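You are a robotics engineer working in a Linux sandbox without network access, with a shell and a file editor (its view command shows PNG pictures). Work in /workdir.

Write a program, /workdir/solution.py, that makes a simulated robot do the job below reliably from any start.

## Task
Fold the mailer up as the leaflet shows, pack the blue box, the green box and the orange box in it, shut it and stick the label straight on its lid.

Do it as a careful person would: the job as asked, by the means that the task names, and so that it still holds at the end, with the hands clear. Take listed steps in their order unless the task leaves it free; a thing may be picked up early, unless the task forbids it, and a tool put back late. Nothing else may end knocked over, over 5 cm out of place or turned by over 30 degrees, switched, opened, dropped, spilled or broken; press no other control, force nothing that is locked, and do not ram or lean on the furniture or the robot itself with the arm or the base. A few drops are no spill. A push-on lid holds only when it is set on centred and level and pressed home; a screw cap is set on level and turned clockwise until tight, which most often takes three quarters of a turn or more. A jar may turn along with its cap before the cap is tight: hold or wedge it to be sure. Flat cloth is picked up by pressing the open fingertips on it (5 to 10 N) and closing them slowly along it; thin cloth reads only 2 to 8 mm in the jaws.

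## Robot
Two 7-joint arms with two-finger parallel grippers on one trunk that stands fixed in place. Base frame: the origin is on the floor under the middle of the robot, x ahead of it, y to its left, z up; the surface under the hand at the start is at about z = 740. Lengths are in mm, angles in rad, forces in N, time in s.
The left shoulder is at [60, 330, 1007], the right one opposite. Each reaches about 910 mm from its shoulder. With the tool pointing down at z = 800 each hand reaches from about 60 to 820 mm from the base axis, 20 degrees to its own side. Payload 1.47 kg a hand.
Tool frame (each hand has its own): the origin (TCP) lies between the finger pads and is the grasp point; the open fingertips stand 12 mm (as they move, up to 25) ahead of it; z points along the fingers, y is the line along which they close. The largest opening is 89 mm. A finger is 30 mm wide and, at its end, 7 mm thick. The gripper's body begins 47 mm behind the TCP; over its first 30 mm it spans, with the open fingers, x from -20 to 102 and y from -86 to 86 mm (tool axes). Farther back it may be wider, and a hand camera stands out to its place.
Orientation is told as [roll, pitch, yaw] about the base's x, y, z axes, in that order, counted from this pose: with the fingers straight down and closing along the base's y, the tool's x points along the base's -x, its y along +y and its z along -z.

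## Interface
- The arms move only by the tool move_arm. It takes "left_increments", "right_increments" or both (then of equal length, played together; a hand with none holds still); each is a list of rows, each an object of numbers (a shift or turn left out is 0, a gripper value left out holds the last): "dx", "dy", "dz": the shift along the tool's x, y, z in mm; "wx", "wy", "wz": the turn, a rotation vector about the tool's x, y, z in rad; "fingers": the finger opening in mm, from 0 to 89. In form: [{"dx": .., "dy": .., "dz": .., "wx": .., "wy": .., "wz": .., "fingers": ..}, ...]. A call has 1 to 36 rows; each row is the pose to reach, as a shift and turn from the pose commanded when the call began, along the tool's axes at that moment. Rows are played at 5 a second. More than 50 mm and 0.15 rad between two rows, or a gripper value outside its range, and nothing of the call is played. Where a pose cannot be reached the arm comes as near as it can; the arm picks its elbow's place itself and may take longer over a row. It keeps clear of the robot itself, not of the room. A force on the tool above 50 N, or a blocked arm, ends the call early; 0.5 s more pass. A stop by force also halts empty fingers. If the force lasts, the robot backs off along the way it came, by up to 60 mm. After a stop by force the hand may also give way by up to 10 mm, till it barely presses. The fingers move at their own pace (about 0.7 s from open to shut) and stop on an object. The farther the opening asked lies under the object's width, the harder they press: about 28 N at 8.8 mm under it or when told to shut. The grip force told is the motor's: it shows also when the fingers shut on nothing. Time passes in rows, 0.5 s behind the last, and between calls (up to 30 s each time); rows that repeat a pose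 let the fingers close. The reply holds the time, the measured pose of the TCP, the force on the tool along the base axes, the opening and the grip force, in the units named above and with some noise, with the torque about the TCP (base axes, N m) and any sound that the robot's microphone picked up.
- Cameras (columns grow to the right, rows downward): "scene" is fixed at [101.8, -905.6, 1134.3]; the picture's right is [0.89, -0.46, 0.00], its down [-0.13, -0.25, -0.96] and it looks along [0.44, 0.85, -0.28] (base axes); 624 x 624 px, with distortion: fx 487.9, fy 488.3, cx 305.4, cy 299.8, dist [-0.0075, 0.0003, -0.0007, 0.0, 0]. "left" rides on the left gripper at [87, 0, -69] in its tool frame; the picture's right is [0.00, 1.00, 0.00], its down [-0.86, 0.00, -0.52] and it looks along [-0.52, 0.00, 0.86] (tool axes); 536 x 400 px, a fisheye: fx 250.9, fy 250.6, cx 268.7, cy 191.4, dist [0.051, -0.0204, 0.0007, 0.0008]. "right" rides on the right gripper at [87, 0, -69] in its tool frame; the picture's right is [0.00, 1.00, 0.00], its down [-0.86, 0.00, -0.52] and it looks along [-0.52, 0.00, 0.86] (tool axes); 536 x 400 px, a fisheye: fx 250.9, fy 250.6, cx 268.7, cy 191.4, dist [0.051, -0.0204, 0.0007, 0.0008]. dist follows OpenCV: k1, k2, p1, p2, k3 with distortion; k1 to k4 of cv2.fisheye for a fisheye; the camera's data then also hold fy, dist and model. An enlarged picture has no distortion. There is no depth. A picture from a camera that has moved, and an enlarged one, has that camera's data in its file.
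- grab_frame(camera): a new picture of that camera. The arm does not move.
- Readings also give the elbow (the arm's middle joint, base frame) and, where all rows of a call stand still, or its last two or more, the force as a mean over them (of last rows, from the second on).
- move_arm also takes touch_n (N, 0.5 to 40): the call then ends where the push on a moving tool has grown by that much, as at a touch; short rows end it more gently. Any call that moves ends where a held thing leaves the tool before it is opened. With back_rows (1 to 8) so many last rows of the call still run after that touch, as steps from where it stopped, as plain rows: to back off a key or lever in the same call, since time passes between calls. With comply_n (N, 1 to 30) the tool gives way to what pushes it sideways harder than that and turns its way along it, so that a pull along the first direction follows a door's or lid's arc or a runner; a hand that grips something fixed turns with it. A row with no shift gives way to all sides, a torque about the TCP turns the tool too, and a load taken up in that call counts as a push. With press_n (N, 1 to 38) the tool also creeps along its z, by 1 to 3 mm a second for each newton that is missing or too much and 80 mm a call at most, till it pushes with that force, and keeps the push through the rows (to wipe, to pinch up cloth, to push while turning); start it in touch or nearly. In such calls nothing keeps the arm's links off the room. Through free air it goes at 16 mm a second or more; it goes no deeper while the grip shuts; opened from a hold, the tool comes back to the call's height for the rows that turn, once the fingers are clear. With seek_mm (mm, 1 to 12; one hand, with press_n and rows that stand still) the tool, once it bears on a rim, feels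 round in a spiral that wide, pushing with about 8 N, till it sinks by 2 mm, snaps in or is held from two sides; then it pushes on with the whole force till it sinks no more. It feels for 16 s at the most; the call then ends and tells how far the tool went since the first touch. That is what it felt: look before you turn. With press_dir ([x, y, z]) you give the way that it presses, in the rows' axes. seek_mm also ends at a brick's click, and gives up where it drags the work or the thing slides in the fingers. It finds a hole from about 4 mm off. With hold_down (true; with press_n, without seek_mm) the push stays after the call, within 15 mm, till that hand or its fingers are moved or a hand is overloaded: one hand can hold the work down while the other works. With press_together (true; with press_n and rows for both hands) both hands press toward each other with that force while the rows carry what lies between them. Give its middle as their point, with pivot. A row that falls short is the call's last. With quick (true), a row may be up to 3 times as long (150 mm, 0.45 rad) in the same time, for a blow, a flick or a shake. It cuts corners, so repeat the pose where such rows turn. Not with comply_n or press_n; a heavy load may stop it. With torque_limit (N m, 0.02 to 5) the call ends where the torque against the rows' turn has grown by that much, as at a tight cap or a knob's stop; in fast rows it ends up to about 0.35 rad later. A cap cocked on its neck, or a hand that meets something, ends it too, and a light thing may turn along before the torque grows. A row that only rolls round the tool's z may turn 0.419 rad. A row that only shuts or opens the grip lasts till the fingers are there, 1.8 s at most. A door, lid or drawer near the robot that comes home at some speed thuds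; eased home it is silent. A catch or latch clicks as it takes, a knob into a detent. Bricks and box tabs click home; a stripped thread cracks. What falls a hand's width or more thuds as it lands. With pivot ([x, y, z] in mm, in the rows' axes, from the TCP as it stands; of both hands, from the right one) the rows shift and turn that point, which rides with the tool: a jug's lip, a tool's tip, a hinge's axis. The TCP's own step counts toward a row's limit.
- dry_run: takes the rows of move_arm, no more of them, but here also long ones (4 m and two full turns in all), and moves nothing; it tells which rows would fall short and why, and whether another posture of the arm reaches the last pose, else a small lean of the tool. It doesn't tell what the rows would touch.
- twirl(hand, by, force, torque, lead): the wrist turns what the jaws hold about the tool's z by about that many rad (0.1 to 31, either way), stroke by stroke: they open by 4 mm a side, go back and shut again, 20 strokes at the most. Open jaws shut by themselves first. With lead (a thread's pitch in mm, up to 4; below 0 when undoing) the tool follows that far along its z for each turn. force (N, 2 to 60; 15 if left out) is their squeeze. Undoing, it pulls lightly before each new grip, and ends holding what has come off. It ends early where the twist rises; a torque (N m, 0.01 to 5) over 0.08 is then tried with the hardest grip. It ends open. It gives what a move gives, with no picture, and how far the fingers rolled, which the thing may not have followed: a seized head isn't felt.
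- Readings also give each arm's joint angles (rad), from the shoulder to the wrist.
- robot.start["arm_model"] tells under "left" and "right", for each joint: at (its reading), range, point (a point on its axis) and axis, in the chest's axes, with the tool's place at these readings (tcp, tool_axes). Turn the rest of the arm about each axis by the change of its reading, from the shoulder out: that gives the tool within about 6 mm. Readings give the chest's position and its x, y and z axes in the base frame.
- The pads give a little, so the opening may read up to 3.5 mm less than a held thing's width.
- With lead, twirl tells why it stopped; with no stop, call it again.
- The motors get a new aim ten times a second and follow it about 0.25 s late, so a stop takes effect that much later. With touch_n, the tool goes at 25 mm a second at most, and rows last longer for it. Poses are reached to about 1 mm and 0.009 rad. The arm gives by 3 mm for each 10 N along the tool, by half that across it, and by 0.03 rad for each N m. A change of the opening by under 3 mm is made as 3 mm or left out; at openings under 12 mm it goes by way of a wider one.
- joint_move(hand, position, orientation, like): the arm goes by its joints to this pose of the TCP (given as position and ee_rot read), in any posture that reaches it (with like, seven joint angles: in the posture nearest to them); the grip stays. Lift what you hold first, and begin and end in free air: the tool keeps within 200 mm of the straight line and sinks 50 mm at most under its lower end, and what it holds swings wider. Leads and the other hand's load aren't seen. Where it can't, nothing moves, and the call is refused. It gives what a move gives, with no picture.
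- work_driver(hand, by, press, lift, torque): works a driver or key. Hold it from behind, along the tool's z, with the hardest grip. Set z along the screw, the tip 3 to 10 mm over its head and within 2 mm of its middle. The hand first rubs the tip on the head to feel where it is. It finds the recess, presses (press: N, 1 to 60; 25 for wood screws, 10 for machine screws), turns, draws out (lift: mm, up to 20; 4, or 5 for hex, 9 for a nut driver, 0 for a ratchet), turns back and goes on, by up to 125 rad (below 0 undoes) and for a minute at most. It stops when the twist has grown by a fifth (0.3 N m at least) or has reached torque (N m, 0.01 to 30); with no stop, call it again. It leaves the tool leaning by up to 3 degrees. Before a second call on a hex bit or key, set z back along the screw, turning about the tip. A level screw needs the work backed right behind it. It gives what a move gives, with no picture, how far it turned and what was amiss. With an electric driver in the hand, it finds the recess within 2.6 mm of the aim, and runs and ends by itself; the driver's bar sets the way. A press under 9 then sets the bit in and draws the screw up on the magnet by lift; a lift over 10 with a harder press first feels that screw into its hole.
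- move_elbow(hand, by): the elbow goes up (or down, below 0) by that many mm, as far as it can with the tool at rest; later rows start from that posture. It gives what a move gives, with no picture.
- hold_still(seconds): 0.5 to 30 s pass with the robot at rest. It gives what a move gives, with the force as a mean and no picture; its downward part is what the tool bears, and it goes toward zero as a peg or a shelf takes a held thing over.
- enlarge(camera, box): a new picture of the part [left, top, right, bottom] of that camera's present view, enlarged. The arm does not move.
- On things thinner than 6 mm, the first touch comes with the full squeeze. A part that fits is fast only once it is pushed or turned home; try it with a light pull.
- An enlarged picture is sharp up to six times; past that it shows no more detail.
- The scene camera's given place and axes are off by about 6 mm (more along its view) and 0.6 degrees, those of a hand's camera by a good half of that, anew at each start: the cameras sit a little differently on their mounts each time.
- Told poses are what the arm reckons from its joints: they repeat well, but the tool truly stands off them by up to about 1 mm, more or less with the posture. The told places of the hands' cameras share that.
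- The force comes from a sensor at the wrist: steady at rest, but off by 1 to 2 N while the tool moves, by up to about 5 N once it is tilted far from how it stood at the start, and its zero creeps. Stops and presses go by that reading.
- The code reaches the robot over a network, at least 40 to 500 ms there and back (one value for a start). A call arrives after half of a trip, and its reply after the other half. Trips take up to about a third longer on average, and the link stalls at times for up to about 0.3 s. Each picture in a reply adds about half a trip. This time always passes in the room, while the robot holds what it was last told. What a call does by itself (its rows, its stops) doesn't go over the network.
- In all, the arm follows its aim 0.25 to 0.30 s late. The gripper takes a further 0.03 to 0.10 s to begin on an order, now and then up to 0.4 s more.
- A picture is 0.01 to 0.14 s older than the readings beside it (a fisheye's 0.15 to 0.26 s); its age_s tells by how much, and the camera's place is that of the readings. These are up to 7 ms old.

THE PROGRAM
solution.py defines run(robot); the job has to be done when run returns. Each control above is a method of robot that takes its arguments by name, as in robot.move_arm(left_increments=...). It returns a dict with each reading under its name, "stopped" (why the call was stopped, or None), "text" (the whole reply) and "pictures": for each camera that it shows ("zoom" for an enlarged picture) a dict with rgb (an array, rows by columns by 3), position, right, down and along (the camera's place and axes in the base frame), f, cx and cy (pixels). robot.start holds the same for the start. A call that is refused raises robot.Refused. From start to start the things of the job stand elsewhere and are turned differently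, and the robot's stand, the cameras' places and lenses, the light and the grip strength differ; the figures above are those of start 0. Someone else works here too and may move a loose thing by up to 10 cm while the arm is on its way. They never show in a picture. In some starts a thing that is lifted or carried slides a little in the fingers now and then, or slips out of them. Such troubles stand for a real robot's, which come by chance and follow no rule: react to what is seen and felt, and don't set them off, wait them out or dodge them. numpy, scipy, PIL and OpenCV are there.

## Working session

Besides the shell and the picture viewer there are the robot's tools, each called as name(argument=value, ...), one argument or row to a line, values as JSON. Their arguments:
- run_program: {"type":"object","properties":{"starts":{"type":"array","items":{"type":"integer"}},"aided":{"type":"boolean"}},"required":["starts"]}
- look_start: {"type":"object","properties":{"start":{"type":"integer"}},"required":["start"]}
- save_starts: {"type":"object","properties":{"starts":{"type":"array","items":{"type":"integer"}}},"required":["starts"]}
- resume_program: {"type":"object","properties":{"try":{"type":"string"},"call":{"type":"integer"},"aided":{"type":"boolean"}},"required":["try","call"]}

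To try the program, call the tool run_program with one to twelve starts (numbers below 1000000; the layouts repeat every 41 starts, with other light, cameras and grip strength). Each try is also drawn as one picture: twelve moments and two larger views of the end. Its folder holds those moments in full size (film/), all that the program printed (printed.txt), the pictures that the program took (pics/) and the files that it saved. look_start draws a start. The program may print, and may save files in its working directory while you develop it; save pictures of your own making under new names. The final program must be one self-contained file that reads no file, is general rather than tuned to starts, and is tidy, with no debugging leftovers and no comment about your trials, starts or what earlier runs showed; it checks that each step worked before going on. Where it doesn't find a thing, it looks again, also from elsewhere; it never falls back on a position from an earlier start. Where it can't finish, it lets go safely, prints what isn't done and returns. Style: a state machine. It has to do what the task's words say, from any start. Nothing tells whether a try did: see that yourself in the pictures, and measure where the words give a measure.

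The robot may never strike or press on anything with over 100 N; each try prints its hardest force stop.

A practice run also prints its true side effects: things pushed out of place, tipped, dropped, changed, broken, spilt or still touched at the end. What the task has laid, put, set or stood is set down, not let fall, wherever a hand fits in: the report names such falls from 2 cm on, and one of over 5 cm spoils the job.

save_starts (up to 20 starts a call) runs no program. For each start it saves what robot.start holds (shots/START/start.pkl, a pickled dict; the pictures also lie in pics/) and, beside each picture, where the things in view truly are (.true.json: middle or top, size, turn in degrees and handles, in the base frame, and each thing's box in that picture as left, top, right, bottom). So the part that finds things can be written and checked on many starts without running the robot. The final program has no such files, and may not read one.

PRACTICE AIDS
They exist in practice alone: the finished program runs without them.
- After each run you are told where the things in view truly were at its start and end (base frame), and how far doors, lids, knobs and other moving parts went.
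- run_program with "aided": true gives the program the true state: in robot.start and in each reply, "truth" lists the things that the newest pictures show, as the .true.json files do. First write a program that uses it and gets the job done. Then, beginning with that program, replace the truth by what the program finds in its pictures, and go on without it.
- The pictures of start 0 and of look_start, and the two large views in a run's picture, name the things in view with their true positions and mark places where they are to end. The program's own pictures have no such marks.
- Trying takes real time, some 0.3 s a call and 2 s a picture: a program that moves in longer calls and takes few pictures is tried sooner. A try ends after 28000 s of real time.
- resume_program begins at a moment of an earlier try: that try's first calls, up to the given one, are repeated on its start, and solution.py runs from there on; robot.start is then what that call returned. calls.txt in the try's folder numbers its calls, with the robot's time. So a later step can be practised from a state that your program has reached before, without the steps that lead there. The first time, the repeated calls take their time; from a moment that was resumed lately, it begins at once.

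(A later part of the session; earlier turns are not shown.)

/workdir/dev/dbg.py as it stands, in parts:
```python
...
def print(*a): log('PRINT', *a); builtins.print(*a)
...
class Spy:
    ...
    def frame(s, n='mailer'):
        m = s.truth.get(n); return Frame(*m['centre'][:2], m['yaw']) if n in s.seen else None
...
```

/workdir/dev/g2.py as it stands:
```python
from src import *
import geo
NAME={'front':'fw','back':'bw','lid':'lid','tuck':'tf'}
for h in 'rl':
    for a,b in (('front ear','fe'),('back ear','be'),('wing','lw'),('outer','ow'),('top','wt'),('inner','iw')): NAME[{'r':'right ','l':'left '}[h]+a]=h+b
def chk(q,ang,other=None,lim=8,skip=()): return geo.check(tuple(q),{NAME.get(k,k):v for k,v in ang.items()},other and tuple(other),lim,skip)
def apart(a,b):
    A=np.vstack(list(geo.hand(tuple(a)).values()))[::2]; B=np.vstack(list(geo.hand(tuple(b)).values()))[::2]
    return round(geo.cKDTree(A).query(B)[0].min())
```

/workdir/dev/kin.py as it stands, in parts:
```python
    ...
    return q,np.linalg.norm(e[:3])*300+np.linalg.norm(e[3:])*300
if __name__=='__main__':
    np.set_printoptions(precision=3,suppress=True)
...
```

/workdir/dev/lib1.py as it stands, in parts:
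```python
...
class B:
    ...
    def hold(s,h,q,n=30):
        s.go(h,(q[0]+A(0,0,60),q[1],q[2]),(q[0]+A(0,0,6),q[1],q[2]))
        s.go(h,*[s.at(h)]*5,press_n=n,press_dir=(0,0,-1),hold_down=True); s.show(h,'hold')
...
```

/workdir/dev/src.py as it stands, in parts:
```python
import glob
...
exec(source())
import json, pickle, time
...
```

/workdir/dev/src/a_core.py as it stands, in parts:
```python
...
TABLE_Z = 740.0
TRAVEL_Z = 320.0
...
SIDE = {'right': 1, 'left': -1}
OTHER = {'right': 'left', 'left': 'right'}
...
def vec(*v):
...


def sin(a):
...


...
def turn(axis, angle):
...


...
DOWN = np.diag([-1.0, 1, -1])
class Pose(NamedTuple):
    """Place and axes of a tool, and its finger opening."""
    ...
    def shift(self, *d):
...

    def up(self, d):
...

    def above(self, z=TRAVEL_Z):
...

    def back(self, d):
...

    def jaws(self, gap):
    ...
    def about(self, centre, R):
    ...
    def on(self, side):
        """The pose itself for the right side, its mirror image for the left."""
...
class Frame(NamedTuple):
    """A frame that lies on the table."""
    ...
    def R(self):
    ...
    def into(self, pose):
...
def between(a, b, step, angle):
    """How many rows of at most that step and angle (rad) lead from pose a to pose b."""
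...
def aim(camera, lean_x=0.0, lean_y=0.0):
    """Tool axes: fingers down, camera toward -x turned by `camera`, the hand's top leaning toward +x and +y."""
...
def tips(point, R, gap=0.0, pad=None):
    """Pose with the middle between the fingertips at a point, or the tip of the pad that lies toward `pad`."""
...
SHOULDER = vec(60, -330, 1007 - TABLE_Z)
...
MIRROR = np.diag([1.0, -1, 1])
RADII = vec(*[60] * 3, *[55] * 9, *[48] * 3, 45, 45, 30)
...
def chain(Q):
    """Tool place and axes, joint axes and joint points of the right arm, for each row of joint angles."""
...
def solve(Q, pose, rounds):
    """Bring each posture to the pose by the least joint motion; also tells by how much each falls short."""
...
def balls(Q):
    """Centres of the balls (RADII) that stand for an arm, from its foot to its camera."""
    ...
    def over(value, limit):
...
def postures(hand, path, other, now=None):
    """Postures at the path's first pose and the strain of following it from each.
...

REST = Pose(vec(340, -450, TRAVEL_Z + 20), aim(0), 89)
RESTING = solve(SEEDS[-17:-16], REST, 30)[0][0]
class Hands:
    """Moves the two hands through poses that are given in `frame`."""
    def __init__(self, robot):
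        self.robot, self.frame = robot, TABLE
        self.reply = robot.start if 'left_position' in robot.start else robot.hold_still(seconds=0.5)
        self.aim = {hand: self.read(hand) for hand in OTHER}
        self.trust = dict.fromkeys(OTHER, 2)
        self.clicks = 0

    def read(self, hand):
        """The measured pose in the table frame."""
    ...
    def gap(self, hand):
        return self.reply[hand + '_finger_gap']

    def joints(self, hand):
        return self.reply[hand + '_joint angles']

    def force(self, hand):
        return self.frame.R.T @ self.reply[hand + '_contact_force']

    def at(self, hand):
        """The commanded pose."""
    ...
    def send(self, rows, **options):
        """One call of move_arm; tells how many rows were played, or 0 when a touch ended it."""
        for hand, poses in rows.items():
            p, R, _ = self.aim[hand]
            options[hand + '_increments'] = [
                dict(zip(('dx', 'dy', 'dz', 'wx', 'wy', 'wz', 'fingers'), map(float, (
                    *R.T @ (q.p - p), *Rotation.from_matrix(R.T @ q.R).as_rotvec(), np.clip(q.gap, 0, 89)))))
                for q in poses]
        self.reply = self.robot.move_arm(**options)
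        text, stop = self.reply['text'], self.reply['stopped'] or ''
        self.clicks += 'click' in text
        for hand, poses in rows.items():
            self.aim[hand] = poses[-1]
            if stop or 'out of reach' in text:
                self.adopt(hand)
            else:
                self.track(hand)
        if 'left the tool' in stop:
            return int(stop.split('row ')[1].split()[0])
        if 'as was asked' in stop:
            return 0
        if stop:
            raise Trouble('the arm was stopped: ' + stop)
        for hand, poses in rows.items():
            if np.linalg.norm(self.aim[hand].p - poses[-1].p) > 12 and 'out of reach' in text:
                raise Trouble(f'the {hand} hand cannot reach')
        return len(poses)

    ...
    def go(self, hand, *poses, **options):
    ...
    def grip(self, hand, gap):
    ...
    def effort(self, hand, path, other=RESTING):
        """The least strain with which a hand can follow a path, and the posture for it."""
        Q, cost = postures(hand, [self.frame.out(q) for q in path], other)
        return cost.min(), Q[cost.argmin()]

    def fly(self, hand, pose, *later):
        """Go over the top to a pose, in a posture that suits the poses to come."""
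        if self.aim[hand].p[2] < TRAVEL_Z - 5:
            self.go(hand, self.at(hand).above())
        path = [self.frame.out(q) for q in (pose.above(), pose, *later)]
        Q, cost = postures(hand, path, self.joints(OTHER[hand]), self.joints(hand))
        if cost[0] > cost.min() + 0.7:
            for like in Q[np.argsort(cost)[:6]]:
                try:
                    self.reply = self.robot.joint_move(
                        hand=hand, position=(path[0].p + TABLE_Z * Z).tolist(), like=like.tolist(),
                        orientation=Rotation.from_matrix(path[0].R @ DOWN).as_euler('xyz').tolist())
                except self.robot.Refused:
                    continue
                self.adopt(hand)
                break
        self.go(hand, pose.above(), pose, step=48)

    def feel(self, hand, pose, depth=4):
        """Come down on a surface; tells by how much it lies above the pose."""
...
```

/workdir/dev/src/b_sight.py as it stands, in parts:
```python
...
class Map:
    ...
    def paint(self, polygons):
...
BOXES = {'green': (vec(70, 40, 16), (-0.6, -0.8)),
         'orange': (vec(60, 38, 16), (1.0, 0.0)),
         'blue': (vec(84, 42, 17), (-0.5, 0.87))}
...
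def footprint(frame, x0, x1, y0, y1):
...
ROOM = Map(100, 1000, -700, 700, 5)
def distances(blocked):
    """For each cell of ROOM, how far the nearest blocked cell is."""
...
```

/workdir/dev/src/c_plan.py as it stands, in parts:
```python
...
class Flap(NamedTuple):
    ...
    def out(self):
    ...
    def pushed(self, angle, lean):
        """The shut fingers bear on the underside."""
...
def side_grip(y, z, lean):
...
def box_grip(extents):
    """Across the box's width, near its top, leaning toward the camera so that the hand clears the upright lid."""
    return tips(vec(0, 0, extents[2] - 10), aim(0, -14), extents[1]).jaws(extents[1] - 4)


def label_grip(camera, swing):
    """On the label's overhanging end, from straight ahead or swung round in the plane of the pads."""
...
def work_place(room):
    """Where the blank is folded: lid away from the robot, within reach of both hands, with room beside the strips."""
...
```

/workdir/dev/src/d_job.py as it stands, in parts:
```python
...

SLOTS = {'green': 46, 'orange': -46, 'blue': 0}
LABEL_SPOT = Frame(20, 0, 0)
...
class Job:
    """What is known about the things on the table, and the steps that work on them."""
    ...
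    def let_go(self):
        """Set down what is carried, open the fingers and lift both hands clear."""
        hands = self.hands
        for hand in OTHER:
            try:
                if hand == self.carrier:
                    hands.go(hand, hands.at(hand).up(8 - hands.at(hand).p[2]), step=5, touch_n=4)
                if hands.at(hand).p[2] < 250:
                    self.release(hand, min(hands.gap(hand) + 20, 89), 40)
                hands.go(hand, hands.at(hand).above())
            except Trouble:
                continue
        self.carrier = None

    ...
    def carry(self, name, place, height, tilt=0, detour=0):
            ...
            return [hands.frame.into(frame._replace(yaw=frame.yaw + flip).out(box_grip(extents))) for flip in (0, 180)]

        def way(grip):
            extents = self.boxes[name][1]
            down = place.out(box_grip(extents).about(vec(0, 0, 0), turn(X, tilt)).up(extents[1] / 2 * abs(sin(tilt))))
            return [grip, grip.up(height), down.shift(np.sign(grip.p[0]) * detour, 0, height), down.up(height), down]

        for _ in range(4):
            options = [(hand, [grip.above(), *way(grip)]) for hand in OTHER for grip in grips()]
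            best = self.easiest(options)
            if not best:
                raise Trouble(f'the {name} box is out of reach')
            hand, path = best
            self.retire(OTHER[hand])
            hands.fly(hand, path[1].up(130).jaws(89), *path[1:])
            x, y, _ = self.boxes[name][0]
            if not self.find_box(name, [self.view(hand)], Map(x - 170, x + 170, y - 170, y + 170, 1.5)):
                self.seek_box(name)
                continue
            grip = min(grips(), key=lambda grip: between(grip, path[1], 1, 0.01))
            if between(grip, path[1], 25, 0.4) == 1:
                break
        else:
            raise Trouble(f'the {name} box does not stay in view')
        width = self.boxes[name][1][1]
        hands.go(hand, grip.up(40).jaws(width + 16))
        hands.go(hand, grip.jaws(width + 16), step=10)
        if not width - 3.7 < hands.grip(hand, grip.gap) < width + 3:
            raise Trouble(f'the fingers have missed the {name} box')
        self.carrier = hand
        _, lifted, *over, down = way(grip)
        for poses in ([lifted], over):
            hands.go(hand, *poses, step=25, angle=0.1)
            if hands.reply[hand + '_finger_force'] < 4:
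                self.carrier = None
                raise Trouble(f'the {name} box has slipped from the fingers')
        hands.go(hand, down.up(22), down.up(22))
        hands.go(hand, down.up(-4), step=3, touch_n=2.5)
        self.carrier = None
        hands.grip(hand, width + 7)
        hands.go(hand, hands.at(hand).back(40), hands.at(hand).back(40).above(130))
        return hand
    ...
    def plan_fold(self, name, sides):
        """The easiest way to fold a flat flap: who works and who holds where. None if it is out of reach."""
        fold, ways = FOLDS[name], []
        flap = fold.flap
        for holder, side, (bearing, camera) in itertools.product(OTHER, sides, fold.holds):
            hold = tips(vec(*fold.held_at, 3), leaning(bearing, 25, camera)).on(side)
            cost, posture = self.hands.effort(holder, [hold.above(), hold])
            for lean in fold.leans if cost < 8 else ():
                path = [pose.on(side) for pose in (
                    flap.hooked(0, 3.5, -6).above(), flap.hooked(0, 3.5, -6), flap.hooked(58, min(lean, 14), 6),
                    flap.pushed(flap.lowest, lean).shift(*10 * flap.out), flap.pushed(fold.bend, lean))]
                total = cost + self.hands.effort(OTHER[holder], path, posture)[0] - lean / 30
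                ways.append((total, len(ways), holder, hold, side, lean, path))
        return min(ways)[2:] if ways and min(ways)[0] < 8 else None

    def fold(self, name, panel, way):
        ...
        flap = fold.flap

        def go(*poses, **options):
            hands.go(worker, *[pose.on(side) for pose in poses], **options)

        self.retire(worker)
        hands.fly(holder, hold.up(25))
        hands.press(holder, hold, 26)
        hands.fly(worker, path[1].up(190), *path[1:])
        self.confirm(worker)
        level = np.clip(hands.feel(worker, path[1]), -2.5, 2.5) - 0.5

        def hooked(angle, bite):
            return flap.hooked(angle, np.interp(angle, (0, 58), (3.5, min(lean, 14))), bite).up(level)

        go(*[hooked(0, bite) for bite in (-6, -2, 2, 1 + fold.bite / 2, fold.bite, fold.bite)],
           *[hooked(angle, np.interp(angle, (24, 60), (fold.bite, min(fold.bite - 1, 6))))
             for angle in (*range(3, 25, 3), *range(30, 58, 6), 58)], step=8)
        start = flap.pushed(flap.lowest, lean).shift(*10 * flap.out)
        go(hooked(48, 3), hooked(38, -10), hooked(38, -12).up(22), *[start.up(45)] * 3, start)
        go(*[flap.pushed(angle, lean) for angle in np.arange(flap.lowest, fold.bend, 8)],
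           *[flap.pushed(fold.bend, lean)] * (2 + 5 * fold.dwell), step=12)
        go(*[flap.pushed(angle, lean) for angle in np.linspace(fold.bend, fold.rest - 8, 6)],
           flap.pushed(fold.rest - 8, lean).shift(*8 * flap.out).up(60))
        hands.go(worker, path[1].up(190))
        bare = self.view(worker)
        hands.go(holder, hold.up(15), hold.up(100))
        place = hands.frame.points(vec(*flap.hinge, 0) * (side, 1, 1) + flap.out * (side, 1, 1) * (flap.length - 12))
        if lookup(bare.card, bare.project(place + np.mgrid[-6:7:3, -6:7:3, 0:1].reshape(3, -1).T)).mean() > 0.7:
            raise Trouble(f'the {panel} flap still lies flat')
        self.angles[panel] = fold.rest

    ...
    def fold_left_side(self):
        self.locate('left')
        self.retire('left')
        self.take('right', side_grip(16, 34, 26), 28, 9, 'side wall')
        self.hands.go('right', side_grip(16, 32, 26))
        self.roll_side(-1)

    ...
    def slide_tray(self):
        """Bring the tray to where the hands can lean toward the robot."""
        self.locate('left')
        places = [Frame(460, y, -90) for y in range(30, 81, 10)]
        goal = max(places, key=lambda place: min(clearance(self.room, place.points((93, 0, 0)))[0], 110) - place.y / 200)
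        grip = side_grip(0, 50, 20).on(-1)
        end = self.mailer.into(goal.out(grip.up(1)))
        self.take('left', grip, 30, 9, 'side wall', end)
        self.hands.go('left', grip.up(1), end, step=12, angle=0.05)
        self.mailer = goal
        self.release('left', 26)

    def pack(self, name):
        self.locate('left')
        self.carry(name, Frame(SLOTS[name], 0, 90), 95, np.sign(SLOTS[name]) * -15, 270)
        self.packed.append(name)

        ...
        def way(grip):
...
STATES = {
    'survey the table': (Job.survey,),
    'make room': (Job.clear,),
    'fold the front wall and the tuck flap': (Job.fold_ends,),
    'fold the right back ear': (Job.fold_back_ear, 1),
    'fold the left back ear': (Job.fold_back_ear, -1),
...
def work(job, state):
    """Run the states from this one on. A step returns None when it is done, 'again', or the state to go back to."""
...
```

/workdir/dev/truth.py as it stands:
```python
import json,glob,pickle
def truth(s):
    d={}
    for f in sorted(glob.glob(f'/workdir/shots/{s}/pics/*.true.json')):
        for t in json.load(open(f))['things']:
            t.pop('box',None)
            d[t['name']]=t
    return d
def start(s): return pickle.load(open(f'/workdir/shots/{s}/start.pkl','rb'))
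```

run_program(
  starts=[4,1,17],
  aided=true,
)

```text
start 4: the program ran to its end; ended at 43 s after 30 calls; force stops 0; side effects: none; picture: runs/058_start4/film.png
truly, at the start (base frame, mm): mailer middle [456.0, 66.0, 741.0], turned -86.0 degrees; blue box middle [428.0, 402.0, 748.0], turned -52.0 degrees; mailer inside top [460.0, 66.0, 743.0], turned -86.0 degrees; green box middle [547.0, 429.0, 748.0], turned 31.0 degrees; orange box middle [612.0, 286.0, 748.0], turned -41.0 degrees; label middle [445.0, -289.0, 800.0], turned -123.0 degrees; mailer right outer wall middle [464.0, -63.0, 741.0], turned to -0.0 degrees (shut 90.0, open 0.0); mailer right wall top middle [467.0, -102.0, 741.0], turned to -0.0 degrees (shut 90.0, open 0.0); mailer right front ear middle [378.0, -53.0, 741.0], turned to -0.0 degrees (shut 90.0, open 0.0); mailer right back ear middle [549.0, -41.0, 741.0], turned to 0.0 degrees (shut 90.0, open 0.0); mailer right inner wall middle [470.0, -140.0, 741.0], turned to -0.0 degrees (shut 90.0, open 0.0); mailer front wall middle [369.0, 60.0, 741.0], turned to 0.0 degrees (shut 90.0, open 0.0); mailer back wall middle [542.0, 72.0, 741.0], turned to -0.0 degrees (shut 90.0, open 0.0); mailer right lid wing middle [634.0, -30.0, 741.0], turned to 0.0 degrees (shut 90.0, open 0.0); mailer lid middle [628.0, 77.0, 741.0], turned to -0.0 degrees (shut 90.0, open 0.0); mailer left front ear middle [363.0, 172.0, 741.0], turned to -0.0 degrees (shut 90.0, open 0.0)
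truly, at the end (base frame, mm): mailer middle [456.0, 66.0, 741.0], turned -86.0 degrees; blue box middle [428.0, 402.0, 748.0], turned -52.0 degrees; mailer inside top [460.0, 66.0, 743.0], turned -86.0 degrees; green box middle [547.0, 429.0, 748.0], turned 31.0 degrees; orange box middle [612.0, 286.0, 748.0], turned -41.0 degrees; label middle [445.0, -289.0, 800.0], turned -123.0 degrees; mailer left back ear middle [533.0, 184.0, 741.0], turned to 0.0 degrees (shut 90.0, open 0.0); mailer left outer wall middle [447.0, 194.0, 741.0], turned to -0.0 degrees (shut 90.0, open 0.0); mailer back wall middle [542.0, 72.0, 741.0], turned to -0.0 degrees (shut 90.0, open 0.0); mailer left wall top middle [444.0, 233.0, 741.0], turned to -0.0 degrees (shut 90.0, open 0.0); mailer left lid wing middle [619.0, 185.0, 741.0], turned to 0.0 degrees (shut 90.0, open 0.0); mailer left inner wall middle [442.0, 271.0, 741.0], turned to -0.0 degrees (shut 90.0, open 0.0); mailer left front ear middle [363.0, 172.0, 741.0], turned to -0.0 degrees (shut 90.0, open 0.0); mailer lid middle [628.0, 77.0, 741.0], turned to -0.0 degrees (shut 90.0, open 0.0); mailer front wall middle [369.0, 60.0, 741.0], turned to 0.0 degrees (shut 90.0, open 0.0); label feeder middle [486.0, -315.0, 775.0], turned -123.0 degrees
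truly, parts that move: mailer right outer wall turns from 90 (shut) to 0 (open) degrees: -0 at the start, -0 to -0 on the way, -0 at the end; mailer right wall top turns from 90 (shut) to 0 (open) degrees: -0 at the start, -0 to -0 on the way, -0 at the end; mailer right front ear turns from 90 (shut) to 0 (open) degrees: -0 at the start, -0 to -0 on the way, -0 at the end; mailer right back ear turns from 90 (shut) to 0 (open) degrees: 0 at the start, 0 to 0 on the way, 0 at the end; mailer right inner wall turns from 90 (shut) to 0 (open) degrees: -0 at the start, -0 to -0 on the way, -0 at the end; mailer front wall turns from 90 (shut) to 0 (open) degrees: 0 at the start, 0 to 0 on the way, 0 at the end; mailer back wall turns from 90 (shut) to 0 (open) degrees: -0 at the start, -0 to -0 on the way, -0 at the end; mailer right lid wing turns from 90 (shut) to 0 (open) degrees: 0 at the start, 0 to 0 on the way, 0 at the end

start 1: the program ran to its end; ended at 57 s after 31 calls; force stops 0; side effects: none; picture: runs/058_start1/film.png
truly, at the start (base frame, mm): mailer middle [494.0, -115.0, 741.0], turned -33.0 degrees; blue box middle [450.0, 351.0, 748.0], turned 19.0 degrees; mailer inside top [496.0, -112.0, 743.0], turned -33.0 degrees; green box middle [568.0, 275.0, 748.0], turned 18.0 degrees; orange box middle [408.0, 198.0, 748.0], turned -169.0 degrees; label middle [446.0, -440.0, 800.0], turned -70.0 degrees; mailer left lid wing middle [496.0, 87.0, 741.0], turned to 0.0 degrees (shut 90.0, open 0.0); mailer left back ear middle [445.0, 18.0, 741.0], turned to 0.0 degrees (shut 90.0, open 0.0); mailer front wall middle [447.0, -188.0, 741.0], turned to 0.0 degrees (shut 90.0, open 0.0); mailer left front ear middle [353.0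, -126.0, 741.0], turned to -0.0 degrees (shut 90.0, open 0.0); mailer lid middle [587.0, 30.0, 741.0], turned to -0.0 degrees (shut 90.0, open 0.0); mailer left inner wall middle [321.0, -4.0, 741.0], turned to -0.0 degrees (shut 90.0, open 0.0); mailer left wall top middle [353.0, -25.0, 741.0], turned to -0.0 degrees (shut 90.0, open 0.0); mailer tuck flap middle [631.0, 98.0, 741.0], turned to -0.0 degrees (shut 90.0, open 0.0); mailer left outer wall middle [386.0, -46.0, 741.0], turned to -0.0 degrees (shut 90.0, open 0.0); mailer back wall middle [541.0, -42.0, 741.0], turned to -0.0 degrees (shut 90.0, open 0.0)
truly, at the end (base frame, mm): mailer middle [494.0, -115.0, 741.0], turned -33.0 degrees; blue box middle [450.0, 351.0, 748.0], turned 19.0 degrees; mailer inside top [496.0, -112.0, 743.0], turned -33.0 degrees; green box middle [568.0, 275.0, 748.0], turned 18.0 degrees; orange box middle [408.0, 198.0, 748.0], turned -169.0 degrees; label middle [446.0, -440.0, 800.0], turned -70.0 degrees; mailer back wall middle [541.0, -42.0, 741.0], turned to -0.0 degrees (shut 90.0, open 0.0); mailer left back ear middle [445.0, 18.0, 741.0], turned to 0.0 degrees (shut 90.0, open 0.0); mailer left lid wing middle [496.0, 87.0, 741.0], turned to 0.0 degrees (shut 90.0, open 0.0); mailer lid middle [587.0, 30.0, 741.0], turned to -0.0 degrees (shut 90.0, open 0.0); mailer left outer wall middle [386.0, -46.0, 741.0], turned to -0.0 degrees (shut 90.0, open 0.0); mailer left wall top middle [353.0, -25.0, 741.0], turned to -0.0 degrees (shut 90.0, open 0.0); label feeder middle [491.0, -423.0, 775.0], turned -70.0 degrees; mailer right back ear middle [635.0, -104.0, 741.0], turned to 0.0 degrees (shut 90.0, open 0.0); mailer tuck flap middle [631.0, 98.0, 741.0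], turned to -0.0 degrees (shut 90.0, open 0.0); mailer left inner wall middle [321.0, -4.0, 741.0], turned to -0.0 degrees (shut 90.0, open 0.0)
truly, parts that move: mailer left lid wing turns from 90 (shut) to 0 (open) degrees: 0 at the start, 0 to 0 on the way, 0 at the end; mailer left back ear turns from 90 (shut) to 0 (open) degrees: 0 at the start, 0 to 0 on the way, 0 at the end; mailer front wall turns from 90 (shut) to 0 (open) degrees: 0 at the start, 0 to 0 on the way, 0 at the end; mailer left front ear turns from 90 (shut) to 0 (open) degrees: -0 at the start, -0 to -0 on the way, -0 at the end; mailer lid turns from 90 (shut) to 0 (open) degrees: -0 at the start, -0 to -0 on the way, -0 at the end; mailer left inner wall turns from 90 (shut) to 0 (open) degrees: -0 at the start, -0 to -0 on the way, -0 at the end; mailer left wall top turns from 90 (shut) to 0 (open) degrees: -0 at the start, -0 to -0 on the way, -0 at the end; mailer tuck flap turns from 90 (shut) to 0 (open) degrees: -0 at the start, -0 to -0 on the way, -0 at the end

start 17: the program ran to its end; ended at 57 s after 32 calls; force stops 0; side effects: none; picture: runs/058_start17/film.png
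truly, at the start (base frame, mm): mailer middle [553.0, -28.0, 742.0], turned -140.0 degrees; blue box middle [373.0, 210.0, 748.0], turned 168.0 degrees; mailer inside top [556.0, -31.0, 743.0], turned -140.0 degrees; green box middle [367.0, -65.0, 748.0], turned -35.0 degrees; orange box middle [550.0, 198.0, 748.0], turned -41.0 degrees; label middle [445.0, -469.0, 800.0], turned -99.0 degrees; mailer front wall middle [497.0, 38.0, 742.0], turned to 0.0 degrees (shut 90.0, open 0.0); mailer left front ear middle [584.0, 110.0, 742.0], turned to -0.0 degrees (shut 90.0, open 0.0); mailer right front ear middle [412.0, -36.0, 742.0], turned to 0.0 degrees (shut 90.0, open 0.0); mailer right inner wall middle [397.0, -161.0, 742.0], turned to -0.0 degrees (shut 90.0, open 0.0); mailer right wall top middle [425.0, -137.0, 742.0], turned to -0.0 degrees (shut 90.0, open 0.0); mailer left outer wall middle [651.0, 56.0, 742.0], turned to 0.1 degrees (shut 90.0, open 0.0); mailer right outer wall middle [455.0, -111.0, 742.0], turned to 0.0 degrees (shut 90.0, open 0.0); mailer right back ear middle [523.0, -166.0, 742.0], turned to -0.0 degrees (shut 90.0, open 0.0); mailer left wall top middle [681.0, 81.0, 742.0], turned to -0.0 degrees (shut 90.0, open 0.0); mailer right lid wing middle [582.0, -228.0, 742.0], turned to -0.0 degrees (shut 90.0, open 0.0)
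truly, at the end (base frame, mm): mailer middle [553.0, -28.0, 742.0], turned -140.0 degrees; blue box middle [373.0, 210.0, 748.0], turned 168.0 degrees; mailer inside top [556.0, -31.0, 743.0], turned -140.0 degrees; green box middle [367.0, -65.0, 748.0], turned -35.0 degrees; orange box middle [550.0, 198.0, 748.0], turned -41.0 degrees; label middle [445.0, -469.0, 800.0], turned -99.0 degrees; mailer front wall middle [497.0, 38.0, 742.0], turned to 0.0 degrees (shut 90.0, open 0.0); mailer right front ear middle [412.0, -36.0, 742.0], turned to 0.0 degrees (shut 90.0, open 0.0); mailer right outer wall middle [455.0, -111.0, 742.0], turned to 0.0 degrees (shut 90.0, open 0.0); mailer left front ear middle [584.0, 110.0, 742.0], turned to -0.0 degrees (shut 90.0, open 0.0); mailer back wall middle [610.0, -94.0, 742.0], turned to 0.0 degrees (shut 90.0, open 0.0); label feeder middle [493.0, -477.0, 775.0], turned -99.0 degrees; mailer left outer wall middle [651.0, 56.0, 742.0], turned to 0.1 degrees (shut 90.0, open 0.0); mailer right wall top middle [425.0, -137.0, 742.0], turned to -0.0 degrees (shut 90.0, open 0.0); mailer right back ear middle [523.0, -166.0, 742.0], turned to -0.0 degrees (shut 90.0, open 0.0); mailer left wall top middle [681.0, 81.0, 742.0], turned to -0.0 degrees (shut 90.0, open 0.0)
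truly, parts that move: mailer front wall turns from 90 (shut) to 0 (open) degrees: 0 at the start, 0 to 0 on the way, 0 at the end; mailer left front ear turns from 90 (shut) to 0 (open) degrees: -0 at the start, -0 to -0 on the way, -0 at the end; mailer right front ear turns from 90 (shut) to 0 (open) degrees: 0 at the start, 0 to 0 on the way, 0 at the end; mailer right inner wall turns from 90 (shut) to 0 (open) degrees: -0 at the start, -0 to -0 on the way, -0 at the end; mailer right wall top turns from 90 (shut) to 0 (open) degrees: -0 at the start, -0 to -0 on the way, -0 at the end; mailer left outer wall turns from 90 (shut) to 0 (open) degrees: 0.1 at the start, 0.1 to 0.1 on the way, 0.1 at the end; mailer right outer wall turns from 90 (shut) to 0 (open) degrees: 0 at the start, 0 to 0 on the way, 0 at the end; mailer right back ear turns from 90 (shut) to 0 (open) degrees: -0 at the start, -0 to -0 on the way, -0 at the end
```

```bash
cd /workdir; cat runs/058_start4/log.txt | cut -c1-200; tail -5 runs/058_start4/trace.txt | cut -c1-200
```

```text
survey the table #0-30 t43 F1  [456, 66, -86]
make room #30-30 t43 F0  [456, 66, -86]
Traceback (most recent call last):
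  File "solution.py", line 1668, in run
    try: work(job, state)
         ~~~~^^^^^^^^^^^^
  File "solution.py", line 1569, in work
    outcome = step(job, *arguments)
  File "solution.py", line 1645, in g
    try: return f(job, *a)
                ~^^^^^^^^^
  File "solution.py", line 1174, in clear
    used = swept(route(self.mailer, self.goal, self.room))
                 ~~~~~^^^^^^^^^^^^^^^^^^^^^^^^^^^^^^^^^^^
  File "solution.py", line 980, in route
    swings = [short] + [short - 360 * np.sign(short)] * (abs(short) > 100)
                       ~~~~~~~~~~~~~~~~~~~~~~~~~~~~~~~^~~~~~~~~~~~~~~~~~~~
TypeError: can't multiply sequence by non-int of type 'numpy.bool'

END t43 #30 {'blue': [-337, -4, 8, 34], 'green': [-356, 116, 8, 117], 'orange': [-209, 171, 8, 45], 'label': [353, -36, 60, -37]}
    swings = [short] + [short - 360 * np.sign(short)] * (abs(short) > 100)
                       ~~~~~~~~~~~~~~~~~~~~~~~~~~~~~~~^~~~~~~~~~~~~~~~~~~~
TypeError: can't multiply sequence by non-int of type 'numpy.bool'

## END t43 #30 {'blue': [-337, -4, 8, 34], 'green': [-356, 116, 8, 117], 'orange': [-209, 171, 8, 45], 'label': [353, -36, 60, -37]}
```

```bash
cd /workdir/dev; python - <<'E'
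p='src/c_plan.py'; s=open(p).read()
s=s.replace("swings = [short] + [short - 360 * np.sign(short)] * (abs(short) > 100)","swings = [short, short - 360 * np.sign(short)] if abs(short) > 100 else [short]")
open(p,'w').write(s)
E
cat > mock.py <<'E'
"""kinematic dry run of the whole job: python mock.py [-c] starts..."""
import sys, traceback
from src import *
import src as M, g2
from multiprocessing import Pool
CHECK='-c' in sys.argv
class Mock:
    class Refused(Exception): pass
    def __init__(s,n):
        s.start=start(n); s.q={h:np.array(s.start[h+'_joint angles']) for h in OTHER}; s.g={h:89. for h in OTHER}; s.t=0; s.n=0; s.out=[]; s.job=None; s.seen=set()
        s.P={h:s.fk(h) for h in OTHER}
    def mir(s,h,q): return q if h=='right' else Pose(MIRROR@q.p,MIRROR@q.R@MIRROR,q.gap)
    def fk(s,h): p,R,_,_=chain(s.q[h][None]); return s.mir(h,Pose(p[0],R[0],0))
    def reply(s,text=''):
        r={'text':text,'stopped':None}; s.n+=1
        for h in OTHER:
            q=s.P[h]; r.update({h+'_position':q.p+TABLE_Z*Z,h+'_ee_rot':Rotation.from_matrix(q.R@DOWN).as_euler('xyz'),h+'_finger_gap':s.g[h],h+'_finger_force':20,h+'_contact_force':np.zeros(3),h+'_joint angles':s.q[h].tolist()})
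        return r
    def where(s): return ([fr.name+':%d'%fr.lineno for fr in traceback.extract_stack() if fr.name in dir(Job) and fr.name not in('go','take','release','look','view','retire','locate')] or ['?'])[-1]
    def say(s,key,*a):
        if key not in s.seen: s.seen.add(key); s.out.append(' '.join(map(str,(*key,*a))))
    def move_arm(s,**o):
        base=dict(s.P); rows={h:o[h+'_increments'] for h in OTHER if h+'_increments' in o}; n=len(next(iter(rows.values()))); assert 1<=n<=36
        for i in range(n):
            for h,v in rows.items():
                r=v[i]; b=base[h]; q=Pose(b.p+b.R@vec(r['dx'],r['dy'],r['dz']),b.R@Rotation.from_rotvec([r['wx'],r['wy'],r['wz']]).as_matrix(),r['fingers'])
                assert between(s.P[h],q,50,0.15)==1
                Q,e=solve(s.q[h][None],s.mir(h,q),5); s.q[h]=Q[0]; s.P[h]=q; s.g[h]=r['fingers']
                if e[0]>3: s.say((s.where(),h,'short'),round(e[0]),np.round(Q[0],1))
            a,b=balls(s.q['right'][None])[0],balls(s.q['left'][None])[0]@MIRROR; D=np.linalg.norm(a[:,None]-b,axis=-1)-RADII[:,None]-RADII
            if D[:14].min()<10 or D[:,:14].min()<10: s.say((s.where(),'arms'),round(D.min()))
            if CHECK and (i%2 or i==n-1):
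                PP={h:s.P[h]._replace(gap=s.g[h]) for h in OTHER}
                if np.linalg.norm(PP['left'].p-PP['right'].p)<330 and g2.apart(*PP.values())<15: s.say((s.where(),'hands'),g2.apart(*PP.values()))
                for h in rows:
                    if PP[h].p[2]<300 and s.job.mailer:
                        for c in g2.chk(s.job.mailer.into(PP[h]),s.job.angles,lim=3):
                            if c[:2] not in('f+','f-') or '-f' in sys.argv: s.say((s.where(),h[0],c.split()[0]))
        s.t+=n*.2+.7; return s.reply()
    def joint_move(s,hand,position,like,orientation):
        q=Pose(np.array(position)-TABLE_Z*Z,Rotation.from_euler('xyz',orientation).as_matrix()@DOWN,0); Q,e=solve(np.array([like]),s.mir(hand,q),10)
        if e[0]>2: raise s.Refused()
        s.q[hand]=Q[0]; s.P[hand]=q; s.t+=4; s.jm=getattr(s,'jm',0)+1; return s.reply()
class V: card=np.zeros((4,4)); project=staticmethod(lambda p:p[...,:2])
def one(n):
    t=truth(n); F=lambda k:Frame(*t[k]['centre'][:2],t[k]['yaw']); r=Mock(n); r.start=r.reply(); job=r.job=Job(r); H=job.hands
    def survey(j):
        j.mailer=F('mailer'); j.label=F('label'); j.boxes={b:[F(b+' box'),BOXES[b][0]] for b in BOXES}
        j.room=distances(ROOM.paint([footprint(j.label,-38,38,-38,115)])|(ROOM.grid[...,0]<180)|(ROOM.grid[...,0]>880)|(ROOM.grid[...,1]>560)); j.goal=work_place(j.room)
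    def measure(*a,**o): H.frame=job.mailer; return True
    STATES['survey the table']=(survey,); job.view=lambda h:V; job.measure=measure; job.find_box=job.find_label=lambda *a:True
    def pinch(h,a,b,w): H.grip(h,0); H.clicks+=1
    job.pinch=pinch; H.press=lambda h,p,f:H.go(h,p); H.feel=lambda h,p:H.go(h,p)*0; H.force=lambda h:vec(0,0,20*(r.where().startswith('roll')))
    g=H.grip; H.grip=lambda h,x:g(h,x)+(3 if r.where().startswith('carry') else 0)
    M.print=lambda *a:r.out.append(' '.join(a)); t0=time.time()
    try: run=M.work(job,'survey the table')
    except Exception: r.out.append(traceback.format_exc()[-700:])
    return '%d t%.0f n%d jm%d cpu%.0f  '%(n,r.t,r.n,r.jm,time.time()-t0)+'; '.join(r.out)
if __name__=='__main__':
    S=[int(a) for a in sys.argv[1:] if a[0]!='-'] or range(40)
    with Pool(2) as p:
        for x in p.imap(one,S): print(x,flush=True)
E
OMP_NUM_THREADS=1 python mock.py -c 4 1
```

```text
4 t907 n393 jm60 cpu31  carry:1206 left short 29 [ 1.4  0.  -1.4  2.1  0.   0.8  3. ]; pinch:52 r kn/row; pinch:52 r kn/rwt; pinch:52 r kn/riw; fold_left_side:1418 r kn/row; fold_left_side:1418 r kn/rwt; fold_left_side:1418 r kn/riw; roll_side:1393 r kn/row; roll_side:1393 r kn/rwt; roll_side:1393 r kn/riw; roll_side:1395 r kn/row; roll_side:1395 r kn/rwt; roll_side:1395 r kn/riw; pinch:52 l kn/low; pinch:52 l kn/lwt; pinch:52 l kn/liw; slide_tray:1431 l box/lid; slide_tray:1431 l box/tf; carry:1231 l kn/rwt; carry:1231 l kn/riw; carry:1231 l kn/liw; fold_wing:1463 r kn/rlw; fold_wing:1463 r body/rlw; fold_wing:1465 r kn/rlw; fold_wing:1463 l kn/llw; fold_wing:1463 l body/llw; fold_wing:1465 l kn/llw; shut:1483 l kn/tf; shut:1483 l body/tf; stick_label:1532 left short 3 [ 3.   0.3 -1.8  2.6 -1.5  0.9 -2.2]; stick_label:1535 left short 46 [ 3.   0.7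 -2.   2.7 -1.1  0.5 -2.6]
1 t909 n389 jm55 cpu38  carry:1206 left short 17 [-1.  -0.   1.   2.   0.   0.9 -3. ]; fold:1264 left short 7 [ 0.2  0.9  0.4  0.5 -0.3  1.8  2. ]; fold_back_ear:1332 left short 7 [ 0.2  0.9  0.4  0.5 -0.3  1.8  2. ]; pinch:52 r kn/row; pinch:52 r kn/rwt; pinch:52 r kn/riw; fold_left_side:1418 r kn/row; fold_left_side:1418 r kn/rwt; fold_left_side:1418 r kn/riw; roll_side:1393 r kn/row; roll_side:1393 r kn/rwt; roll_side:1393 r kn/riw; roll_side:1395 r kn/row; roll_side:1395 r kn/rwt; roll_side:1395 r kn/riw; pinch:52 l kn/low; pinch:52 l kn/lwt; pinch:52 l kn/liw; slide_tray:1431 l box/lid; slide_tray:1431 l box/tf; carry:1231 l kn/rwt; carry:1231 l kn/riw; carry:1231 l kn/liw; fold_wing:1463 r kn/rlw; fold_wing:1463 r body/rlw; fold_wing:1465 r kn/rlw; fold_wing:1463 l kn/llw; fold_wing:1463 l body/llw; fold_wing:1465 l kn/llw; shut:1483 l kn/tf; shut:1483 l body/tf; stick_label:1521 r kn/fw; stick_label:1521 r kn/lid; stick_label:1521 r kn/tf; stick_label:1529 r kn/fw; stick_label:1529 r kn/lid; stick_label:1529 r kn/tf; stick_label:1531 r kn/fw; stick_label:1531 r kn/tf; stick_label:1533 hands 11
```

```bash
cd /workdir/dev; cat > t15.py <<'E'
from g2 import *
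tray={'front':90,'back':90,**{h+' '+k:90 for h in OTHER for k in ('front ear','back ear','outer','top','inner')},'tuck':10}
shut={**tray,'lid':90,'tuck':90,'right wing':90,'left wing':90}
for x in (44,46):
  for t in (15,18,22):
    e=BOXES['green'][0]; d=Frame(x,0,90).out(box_grip(e).about(vec(0,0,0),turn(X,-t)).up(20*sin(t)))
    print(x,t,[chk(q,tray,lim=8,skip=('base',)) for q in (d.jaws(47),d.jaws(47).back(40))])
for y,l in ((-10,24),(-10,20),(0,26)): print(y,l,chk(side_grip(y,50,l).on(-1).jaws(30),tray,lim=12,skip=('low','lwt','liw','lfe','lbe')))
for sw in (0,30,-30,40,-40,55,-55):
  for cam in (0,180):
    g=LABEL_SPOT.out(label_grip(cam,sw).shift(0,1,19))
    print(sw,cam,[chk(q,shut,lim=6,skip=('tf','rlw','llw')) for q in (g,g.jaws(10))],[apart(g,LABEL_SPOT.out(tips(vec(0,18,69),aim(0,-10,5)).on(s))) for s in (1,-1)])
E
python t15.py
```

```text
44 15 [['body/fw 5', 'kn/rwt 6', 'kn/riw 6', 'f+/table 1'], []]
44 18 [['body/fw 4', 'f+/table 1'], []]
44 22 [['body/fw 4', 'f+/table 0'], []]
46 15 [['body/fw 5', 'kn/rwt 5', 'f-/riw 8', 'kn/riw 4', 'f+/table 1'], []]
46 18 [['body/fw 4', 'f+/table 1'], []]
46 22 [['body/fw 4', 'f+/table 0'], []]
-10 24 ['f-/fw 12']
-10 20 []
0 26 []
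0 0 [['f-/lid 0'], ['f-/fw 3', 'f-/lid 0']] [32, 32]
0 180 [['f+/lid 0'], ['f+/fw 3', 'f+/lid 0']] [32, 32]
30 0 [['f-/lid 0'], ['f-/fw 2', 'f-/lid 0']] [28, 28]
30 180 [['f+/lid 0'], ['f+/fw 2', 'f+/lid 0']] [28, 28]
-30 0 [['f-/lid 0'], ['f-/fw 2', 'f-/lid 0']] [28, 28]
-30 180 [['f+/lid 0'], ['f+/fw 2', 'f+/lid 0']] [28, 28]
40 0 [['f-/lid 0'], ['f-/fw 1', 'kn/fw 3', 'f-/lid 0']] [27, 27]
40 180 [['f+/lid 0'], ['f+/fw 1', 'kn/fw 3', 'f+/lid 0']] [27, 27]
-40 0 [['cam/fw 5', 'f-/lid 0', 'cam/lfe 5', 'cam/low 1', 'cam/lwt 0', 'cam/liw 5'], ['f-/fw 1', 'kn/fw 3', 'cam/fw 5', 'f-/lid 0', 'cam/lfe 5', 'cam/low 1', 'cam/lwt 0', 'cam/liw 5']] [27, 27]
-40 180 [['f+/lid 0'], ['f+/fw 1', 'kn/fw 3', 'f+/lid 0']] [27, 27]
55 0 [['f-/fw 6', 'kn/fw 0', 'f+/lid 5', 'f-/lid 0', 'kn/lid 1'], ['f-/fw 1', 'kn/fw 0', 'f-/lid 0', 'kn/lid 0']] [26, 25]
55 180 [['f+/fw 6', 'kn/fw 0', 'f+/lid 0', 'f-/lid 5', 'kn/lid 1'], ['f+/fw 1', 'kn/fw 0', 'f+/lid 0', 'kn/lid 0']] [26, 25]
-55 0 [['f-/fw 6', 'kn/fw 0', 'f+/lid 5', 'f-/lid 0', 'kn/lid 1', 'cam/lfe 2', 'cam/low 0', 'cam/lwt 0', 'cam/liw 5'], ['f-/fw 1', 'kn/fw 0', 'f-/lid 0', 'kn/lid 0', 'cam/lfe 2', 'cam/low 0', 'cam/lwt 0', 'cam/liw 5']] [25, 26]
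-55 180 [['f+/fw 6', 'kn/fw 0', 'box/fw 1', 'f+/lid 0', 'f-/lid 5', 'kn/lid 1', 'box/lid 3', 'box/lfe 1', 'box/low 0', 'box/lwt 0', 'box/liw 0'], ['f+/fw 1', 'kn/fw 0', 'box/fw 1', 'f+/lid 0', 'kn/lid 0', 'box/lid 3', 'box/lfe 1', 'box/low 0', 'box/lwt 0', 'box/liw 0']] [25, 26]
```

```bash
cd /workdir/dev; python - <<'E'
p='src/a_core.py'; s=open(p).read()
s=s.replace('''REST = Pose(''','''def overhead(hand, pose, z=TRAVEL_Z):
    """A pose of the table frame raised to a height, and drawn in where the arm would not reach that far."""
    pose = pose.above(z)
    out = pose.back(250).p - SHOULDER * (1, SIDE[hand], 1)
    length = np.hypot(*out[:2])
    excess = np.clip(length - np.sqrt(max(685 ** 2 - out[2] ** 2, 0)), 0, 120)
    return pose.shift(*-out[:2] * excess / length, 0)


REST = Pose(''')
s=s.replace('''        Q, cost = postures(hand, [self.frame.out(q) for q in path], other)
''','''        path = [self.frame.out(q) for q in path]
        Q, cost = postures(hand, [overhead(hand, path[0]), *path], other)
''')
s=s.replace('''    def fly(self, hand, pose, *later):''','''    def over(self, hand, pose, z=TRAVEL_Z):
        return self.frame.into(overhead(hand, self.frame.out(pose), z))

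    def fly(self, hand, pose, *later):''')
s=s.replace('''            self.go(hand, self.at(hand).above())
        path = [self.frame.out(q) for q in (pose.above(), pose, *later)]''','''            self.go(hand, *[self.over(hand, self.at(hand), z) for z in (130, TRAVEL_Z)], step=48)
        path = [self.frame.out(q) for q in (self.over(hand, pose), pose, *later)]''')
s=s.replace("if cost[0] > cost.min() + 0.7:","if cost[0] > cost.min() + 0.7 or between(self.aim[hand], path[0], np.inf, 2.8) > 1:")
s=s.replace("self.go(hand, pose.above(), pose, step=48)","self.go(hand, *[self.over(hand, pose, z) for z in (TRAVEL_Z, 130)], pose, step=48)")
s=s.replace("for like in Q[np.argsort(cost)[:6]]:","for like in Q[1 + np.argsort(cost[1:])[:6]]:")
open(p,'w').write(s)
p='src/c_plan.py'; s=open(p).read()
s=s.replace("extents[2] - 10), aim(0, -14)","extents[2] - 9), aim(0, -12)")
open(p,'w').write(s)
p='src/d_job.py'; s=open(p).read()
s=s.replace("SLOTS = {'green': 46, 'orange': -46, 'blue': 0}","SLOTS = {'green': 47, 'orange': -46, 'blue': 0}").replace("np.sign(SLOTS[name]) * -15","np.sign(SLOTS[name]) * -18")
s=s.replace("options = [(hand, [grip.above(), *way(grip)]) for","options = [(hand, way(grip)) for")
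s=s.replace("hands.fly(hand, path[1].up(130).jaws(89), *path[1:])","hands.fly(hand, hands.over(hand, path[0], 135).jaws(89), *path)")
s=s.replace("between(grip, path[1], ","between(grip, path[0], ")
s=s.replace("self.hands.effort(holder, [hold.above(), hold])","self.hands.effort(holder, [hold])")
s=s.replace("flap.hooked(0, 3.5, -6).above(), flap.hooked(0, 3.5, -6), flap.hooked(58, min(lean, 14), 6),\n                    flap.pushed(flap.lowest, lean).shift(*10 * flap.out),","flap.hooked(0, 3.5, -6), flap.hooked(58, min(lean, 14), 6),\n                    flap.pushed(flap.lowest, lean).shift(*10 * flap.out),")
s=s.replace("hands.fly(worker, path[1].up(190), *path[1:])","hands.fly(worker, hands.over(worker, path[0], 190), *path)").replace("hands.feel(worker, path[1])","hands.feel(worker, path[0])").replace("hands.go(worker, path[1].up(190))","hands.go(worker, hands.over(worker, path[0], 190))")
s=s.replace("side_grip(16, 34, 26)","side_grip(16, 44, 26)").replace("side_grip(16, 32, 26)","side_grip(16, 42, 26)").replace("side_grip(0, 50, 20)","side_grip(-8, 50, 21)")
s=s.replace("hands.go(hand, hands.at(hand).above())","hands.go(hand, *[hands.over(hand, hands.at(hand), z) for z in (130, TRAVEL_Z)])")
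open(p,'w').write(s)
E
cat > t16.py <<'E'
from src import *
from multiprocessing import Pool
class Fake:
    def __init__(s,n): s.start=start(n)
def one(n):
    t=truth(n); L=Frame(*t['label']['centre'][:2],t['label']['yaw']); H=Hands(Fake(n)); M=H.frame=Frame(460,30,-90); R=[]
    for hand,cam,sw in itertools.product(OTHER,(0,180),(0,30,-30,50,-50)):
        g=label_grip(cam,sw); pick=[M.into(L.out(q)) for q in (g.back(55),g,g.shift(0,-24,100))]; lay=[LABEL_SPOT.out(g.shift(*d)) for d in ((0,6,86),(0,1,19),(0,-54,50),(0,-54,140))]
        wrist=np.array([pick[0].back(d).p for d in range(0,260,20)]); near=np.maximum(abs(wrist[:,:2])-(95,55),0).max(1).min()
        c=H.effort(hand,pick+lay)[0]
        if c<6: R.append((round(c+abs(sw)/30,1),hand[0],cam,sw,round(c,1),int(near)))
        elif H.effort(hand,pick)[0]<3: R.append((9,hand[0],cam,sw,'pick only',int(near)))
    R=[r for r in R if r[-1]>65]; R.sort(key=lambda r:r[0]); return n,[int(v) for v in L],*[' '.join(map(str,r[1:])) for r in R[:3]]
with Pool(2) as p:
    for r in p.imap(one,range(40)): print(*r,sep=' | ')
E
OMP_NUM_THREADS=1 python t16.py
```

```text
0 | [330, -302, -73] | r 0 50 pick only 317 | r 180 50 pick only 317 | l 0 -50 pick only 190
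1 | [446, -440, -70] | r 180 50 3.2 458 | r 0 50 5.0 458 | r 0 0 pick only 409
2 | [483, -234, -122] | r 0 0 0.3 75 | r 180 0 0.3 75 | l 0 0 0.6 75
3 | [566, -365, -68] | r 0 -50 1.3 156 | r 180 -50 1.5 156 | l 0 -30 2.3 259
4 | [445, -289, -123] | l 0 0 0.5 123 | l 180 0 0.5 123 | r 0 0 1.5 123
5 | [476, -427, -60] | r 180 50 3.2 453 | r 0 50 5.0 453 | r 0 0 pick only 412
6 | [359, -365, -116] | r 0 -50 0.2 114 | r 180 -50 0.3 114 | r 0 -30 1.4 159
7 | [525, -218, -110] | l 0 0 0.4 80 | l 180 0 0.4 80 | r 0 0 0.5 80
8 | [493, -439, -75] | r 180 50 3.1 452 | r 0 -50 4.4 195 | r 0 50 5.0 452
9 | [600, -429, -125] | r 0 0 0.6 177 | r 180 0 0.6 177 | r 0 -30 0.0 67
10 | [436, -304, -122] | l 0 0 0.4 135 | l 180 0 0.4 135 | r 0 -30 0.0 70
11 | [434, -390, -90] | r 0 -50 2.5 145 | r 180 -50 2.8 145 | l 0 -30 3.8 205
12 | [474, -331, -63] | r 180 50 3.1 355 | r 0 50 5.0 355 | r 0 0 pick only 311
13 | [464, -349, -117] | l 180 0 0.3 170 | r 0 -30 0.0 85 | r 180 -30 0.1 85
14 | [384, -440, -90] | r 0 50 5.0 435 | r 180 50 5.0 435 | r 0 30 pick only 414
15 | [540, -253, -108] | l 180 0 0.3 110 | l 0 0 0.7 110 | r 0 0 1.1 110
16 | [487, -250, -91] | r 0 -30 0.4 92 | r 180 -30 1.0 92 | l 0 -30 2.3 92
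17 | [445, -469, -99] | r 0 -50 2.0 141 | l 180 -30 2.8 213 | l 0 -30 2.9 213
18 | [550, -299, -101] | l 180 0 0.3 175 | l 0 0 1.9 175 | r 0 0 2.3 175
19 | [458, -471, -103] | r 0 -50 0.8 117 | r 180 -50 1.2 117 | l 0 -30 2.3 192
20 | [606, -277, -129] | l 180 30 0.4 154 | r 0 -50 0.6 69 | r 0 30 1.6 154
21 | [290, -414, -105] | r 0 -50 4.5 205 | l 0 -50 5.6 205 | r 180 50 pick only 387
22 | [486, -436, -90] | l 0 -30 2.3 211 | l 180 -30 2.3 211 | r 0 -50 1.7 141
23 | [650, -397, -65] | r 0 -50 0.9 204 | r 180 -50 0.9 204 | r 0 0 4.6 374
24 | [268, -373, -120] | r 0 -50 0.2 179 | l 180 -30 2.3 210 | l 0 -30 2.4 210
25 | [550, -260, -87] | l 180 0 0.3 200 | r 0 -30 0.4 87 | l 0 0 1.8 200
26 | [380, -357, -92] | r 0 -50 2.1 158 | r 180 -50 2.0 158 | l 0 -30 3.6 196
27 | [254, -280, -107] | r 0 -30 0.4 228 | r 0 -50 0.2 207 | r 180 -50 0.9 207
28 | [484, -440, -90] | r 0 -50 1.9 143 | l 0 -30 2.5 215 | l 180 -30 2.5 215
29 | [365, -305, -93] | r 0 -50 0.3 143 | r 180 -50 0.3 143 | l 0 -30 2.3 173
30 | [384, -340, -90] | r 0 -50 1.8 153 | r 180 -50 1.7 153 | l 0 -30 2.8 195
31 | [268, -369, -72] | r 0 50 pick only 385 | r 180 30 pick only 370 | r 180 50 pick only 385
32 | [412, -359, -93] | r 0 -50 1.3 134 | r 180 -50 1.3 134 | l 0 -30 2.3 184
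33 | [368, -401, -115] | r 0 -50 0.2 115 | r 180 -50 0.3 115 | l 0 -30 2.3 167
34 | [390, -419, -123] | r 0 -50 0.3 66 | r 180 -50 0.3 66 | r 0 -30 1.1 137
35 | [617, -434, -63] | r 0 -50 1.5 252 | r 180 -50 1.5 252 | r 180 50 3.3 458
36 | [520, -445, -108] | r 0 -30 0.6 139 | r 0 -50 0.4 78 | r 180 -50 0.4 78
37 | [567, -165, -94] | l 180 0 0.3 83 | l 0 0 0.4 83 | r 0 0 0.6 83
38 | [422, -353, -124] | l 180 0 0.4 168 | l 0 0 0.5 168 | r 0 -30 0.0 93
39 | [528, -329, -76] | r 0 -50 0.7 116 | l 0 -30 2.3 184 | l 180 -30 2.3 184
```

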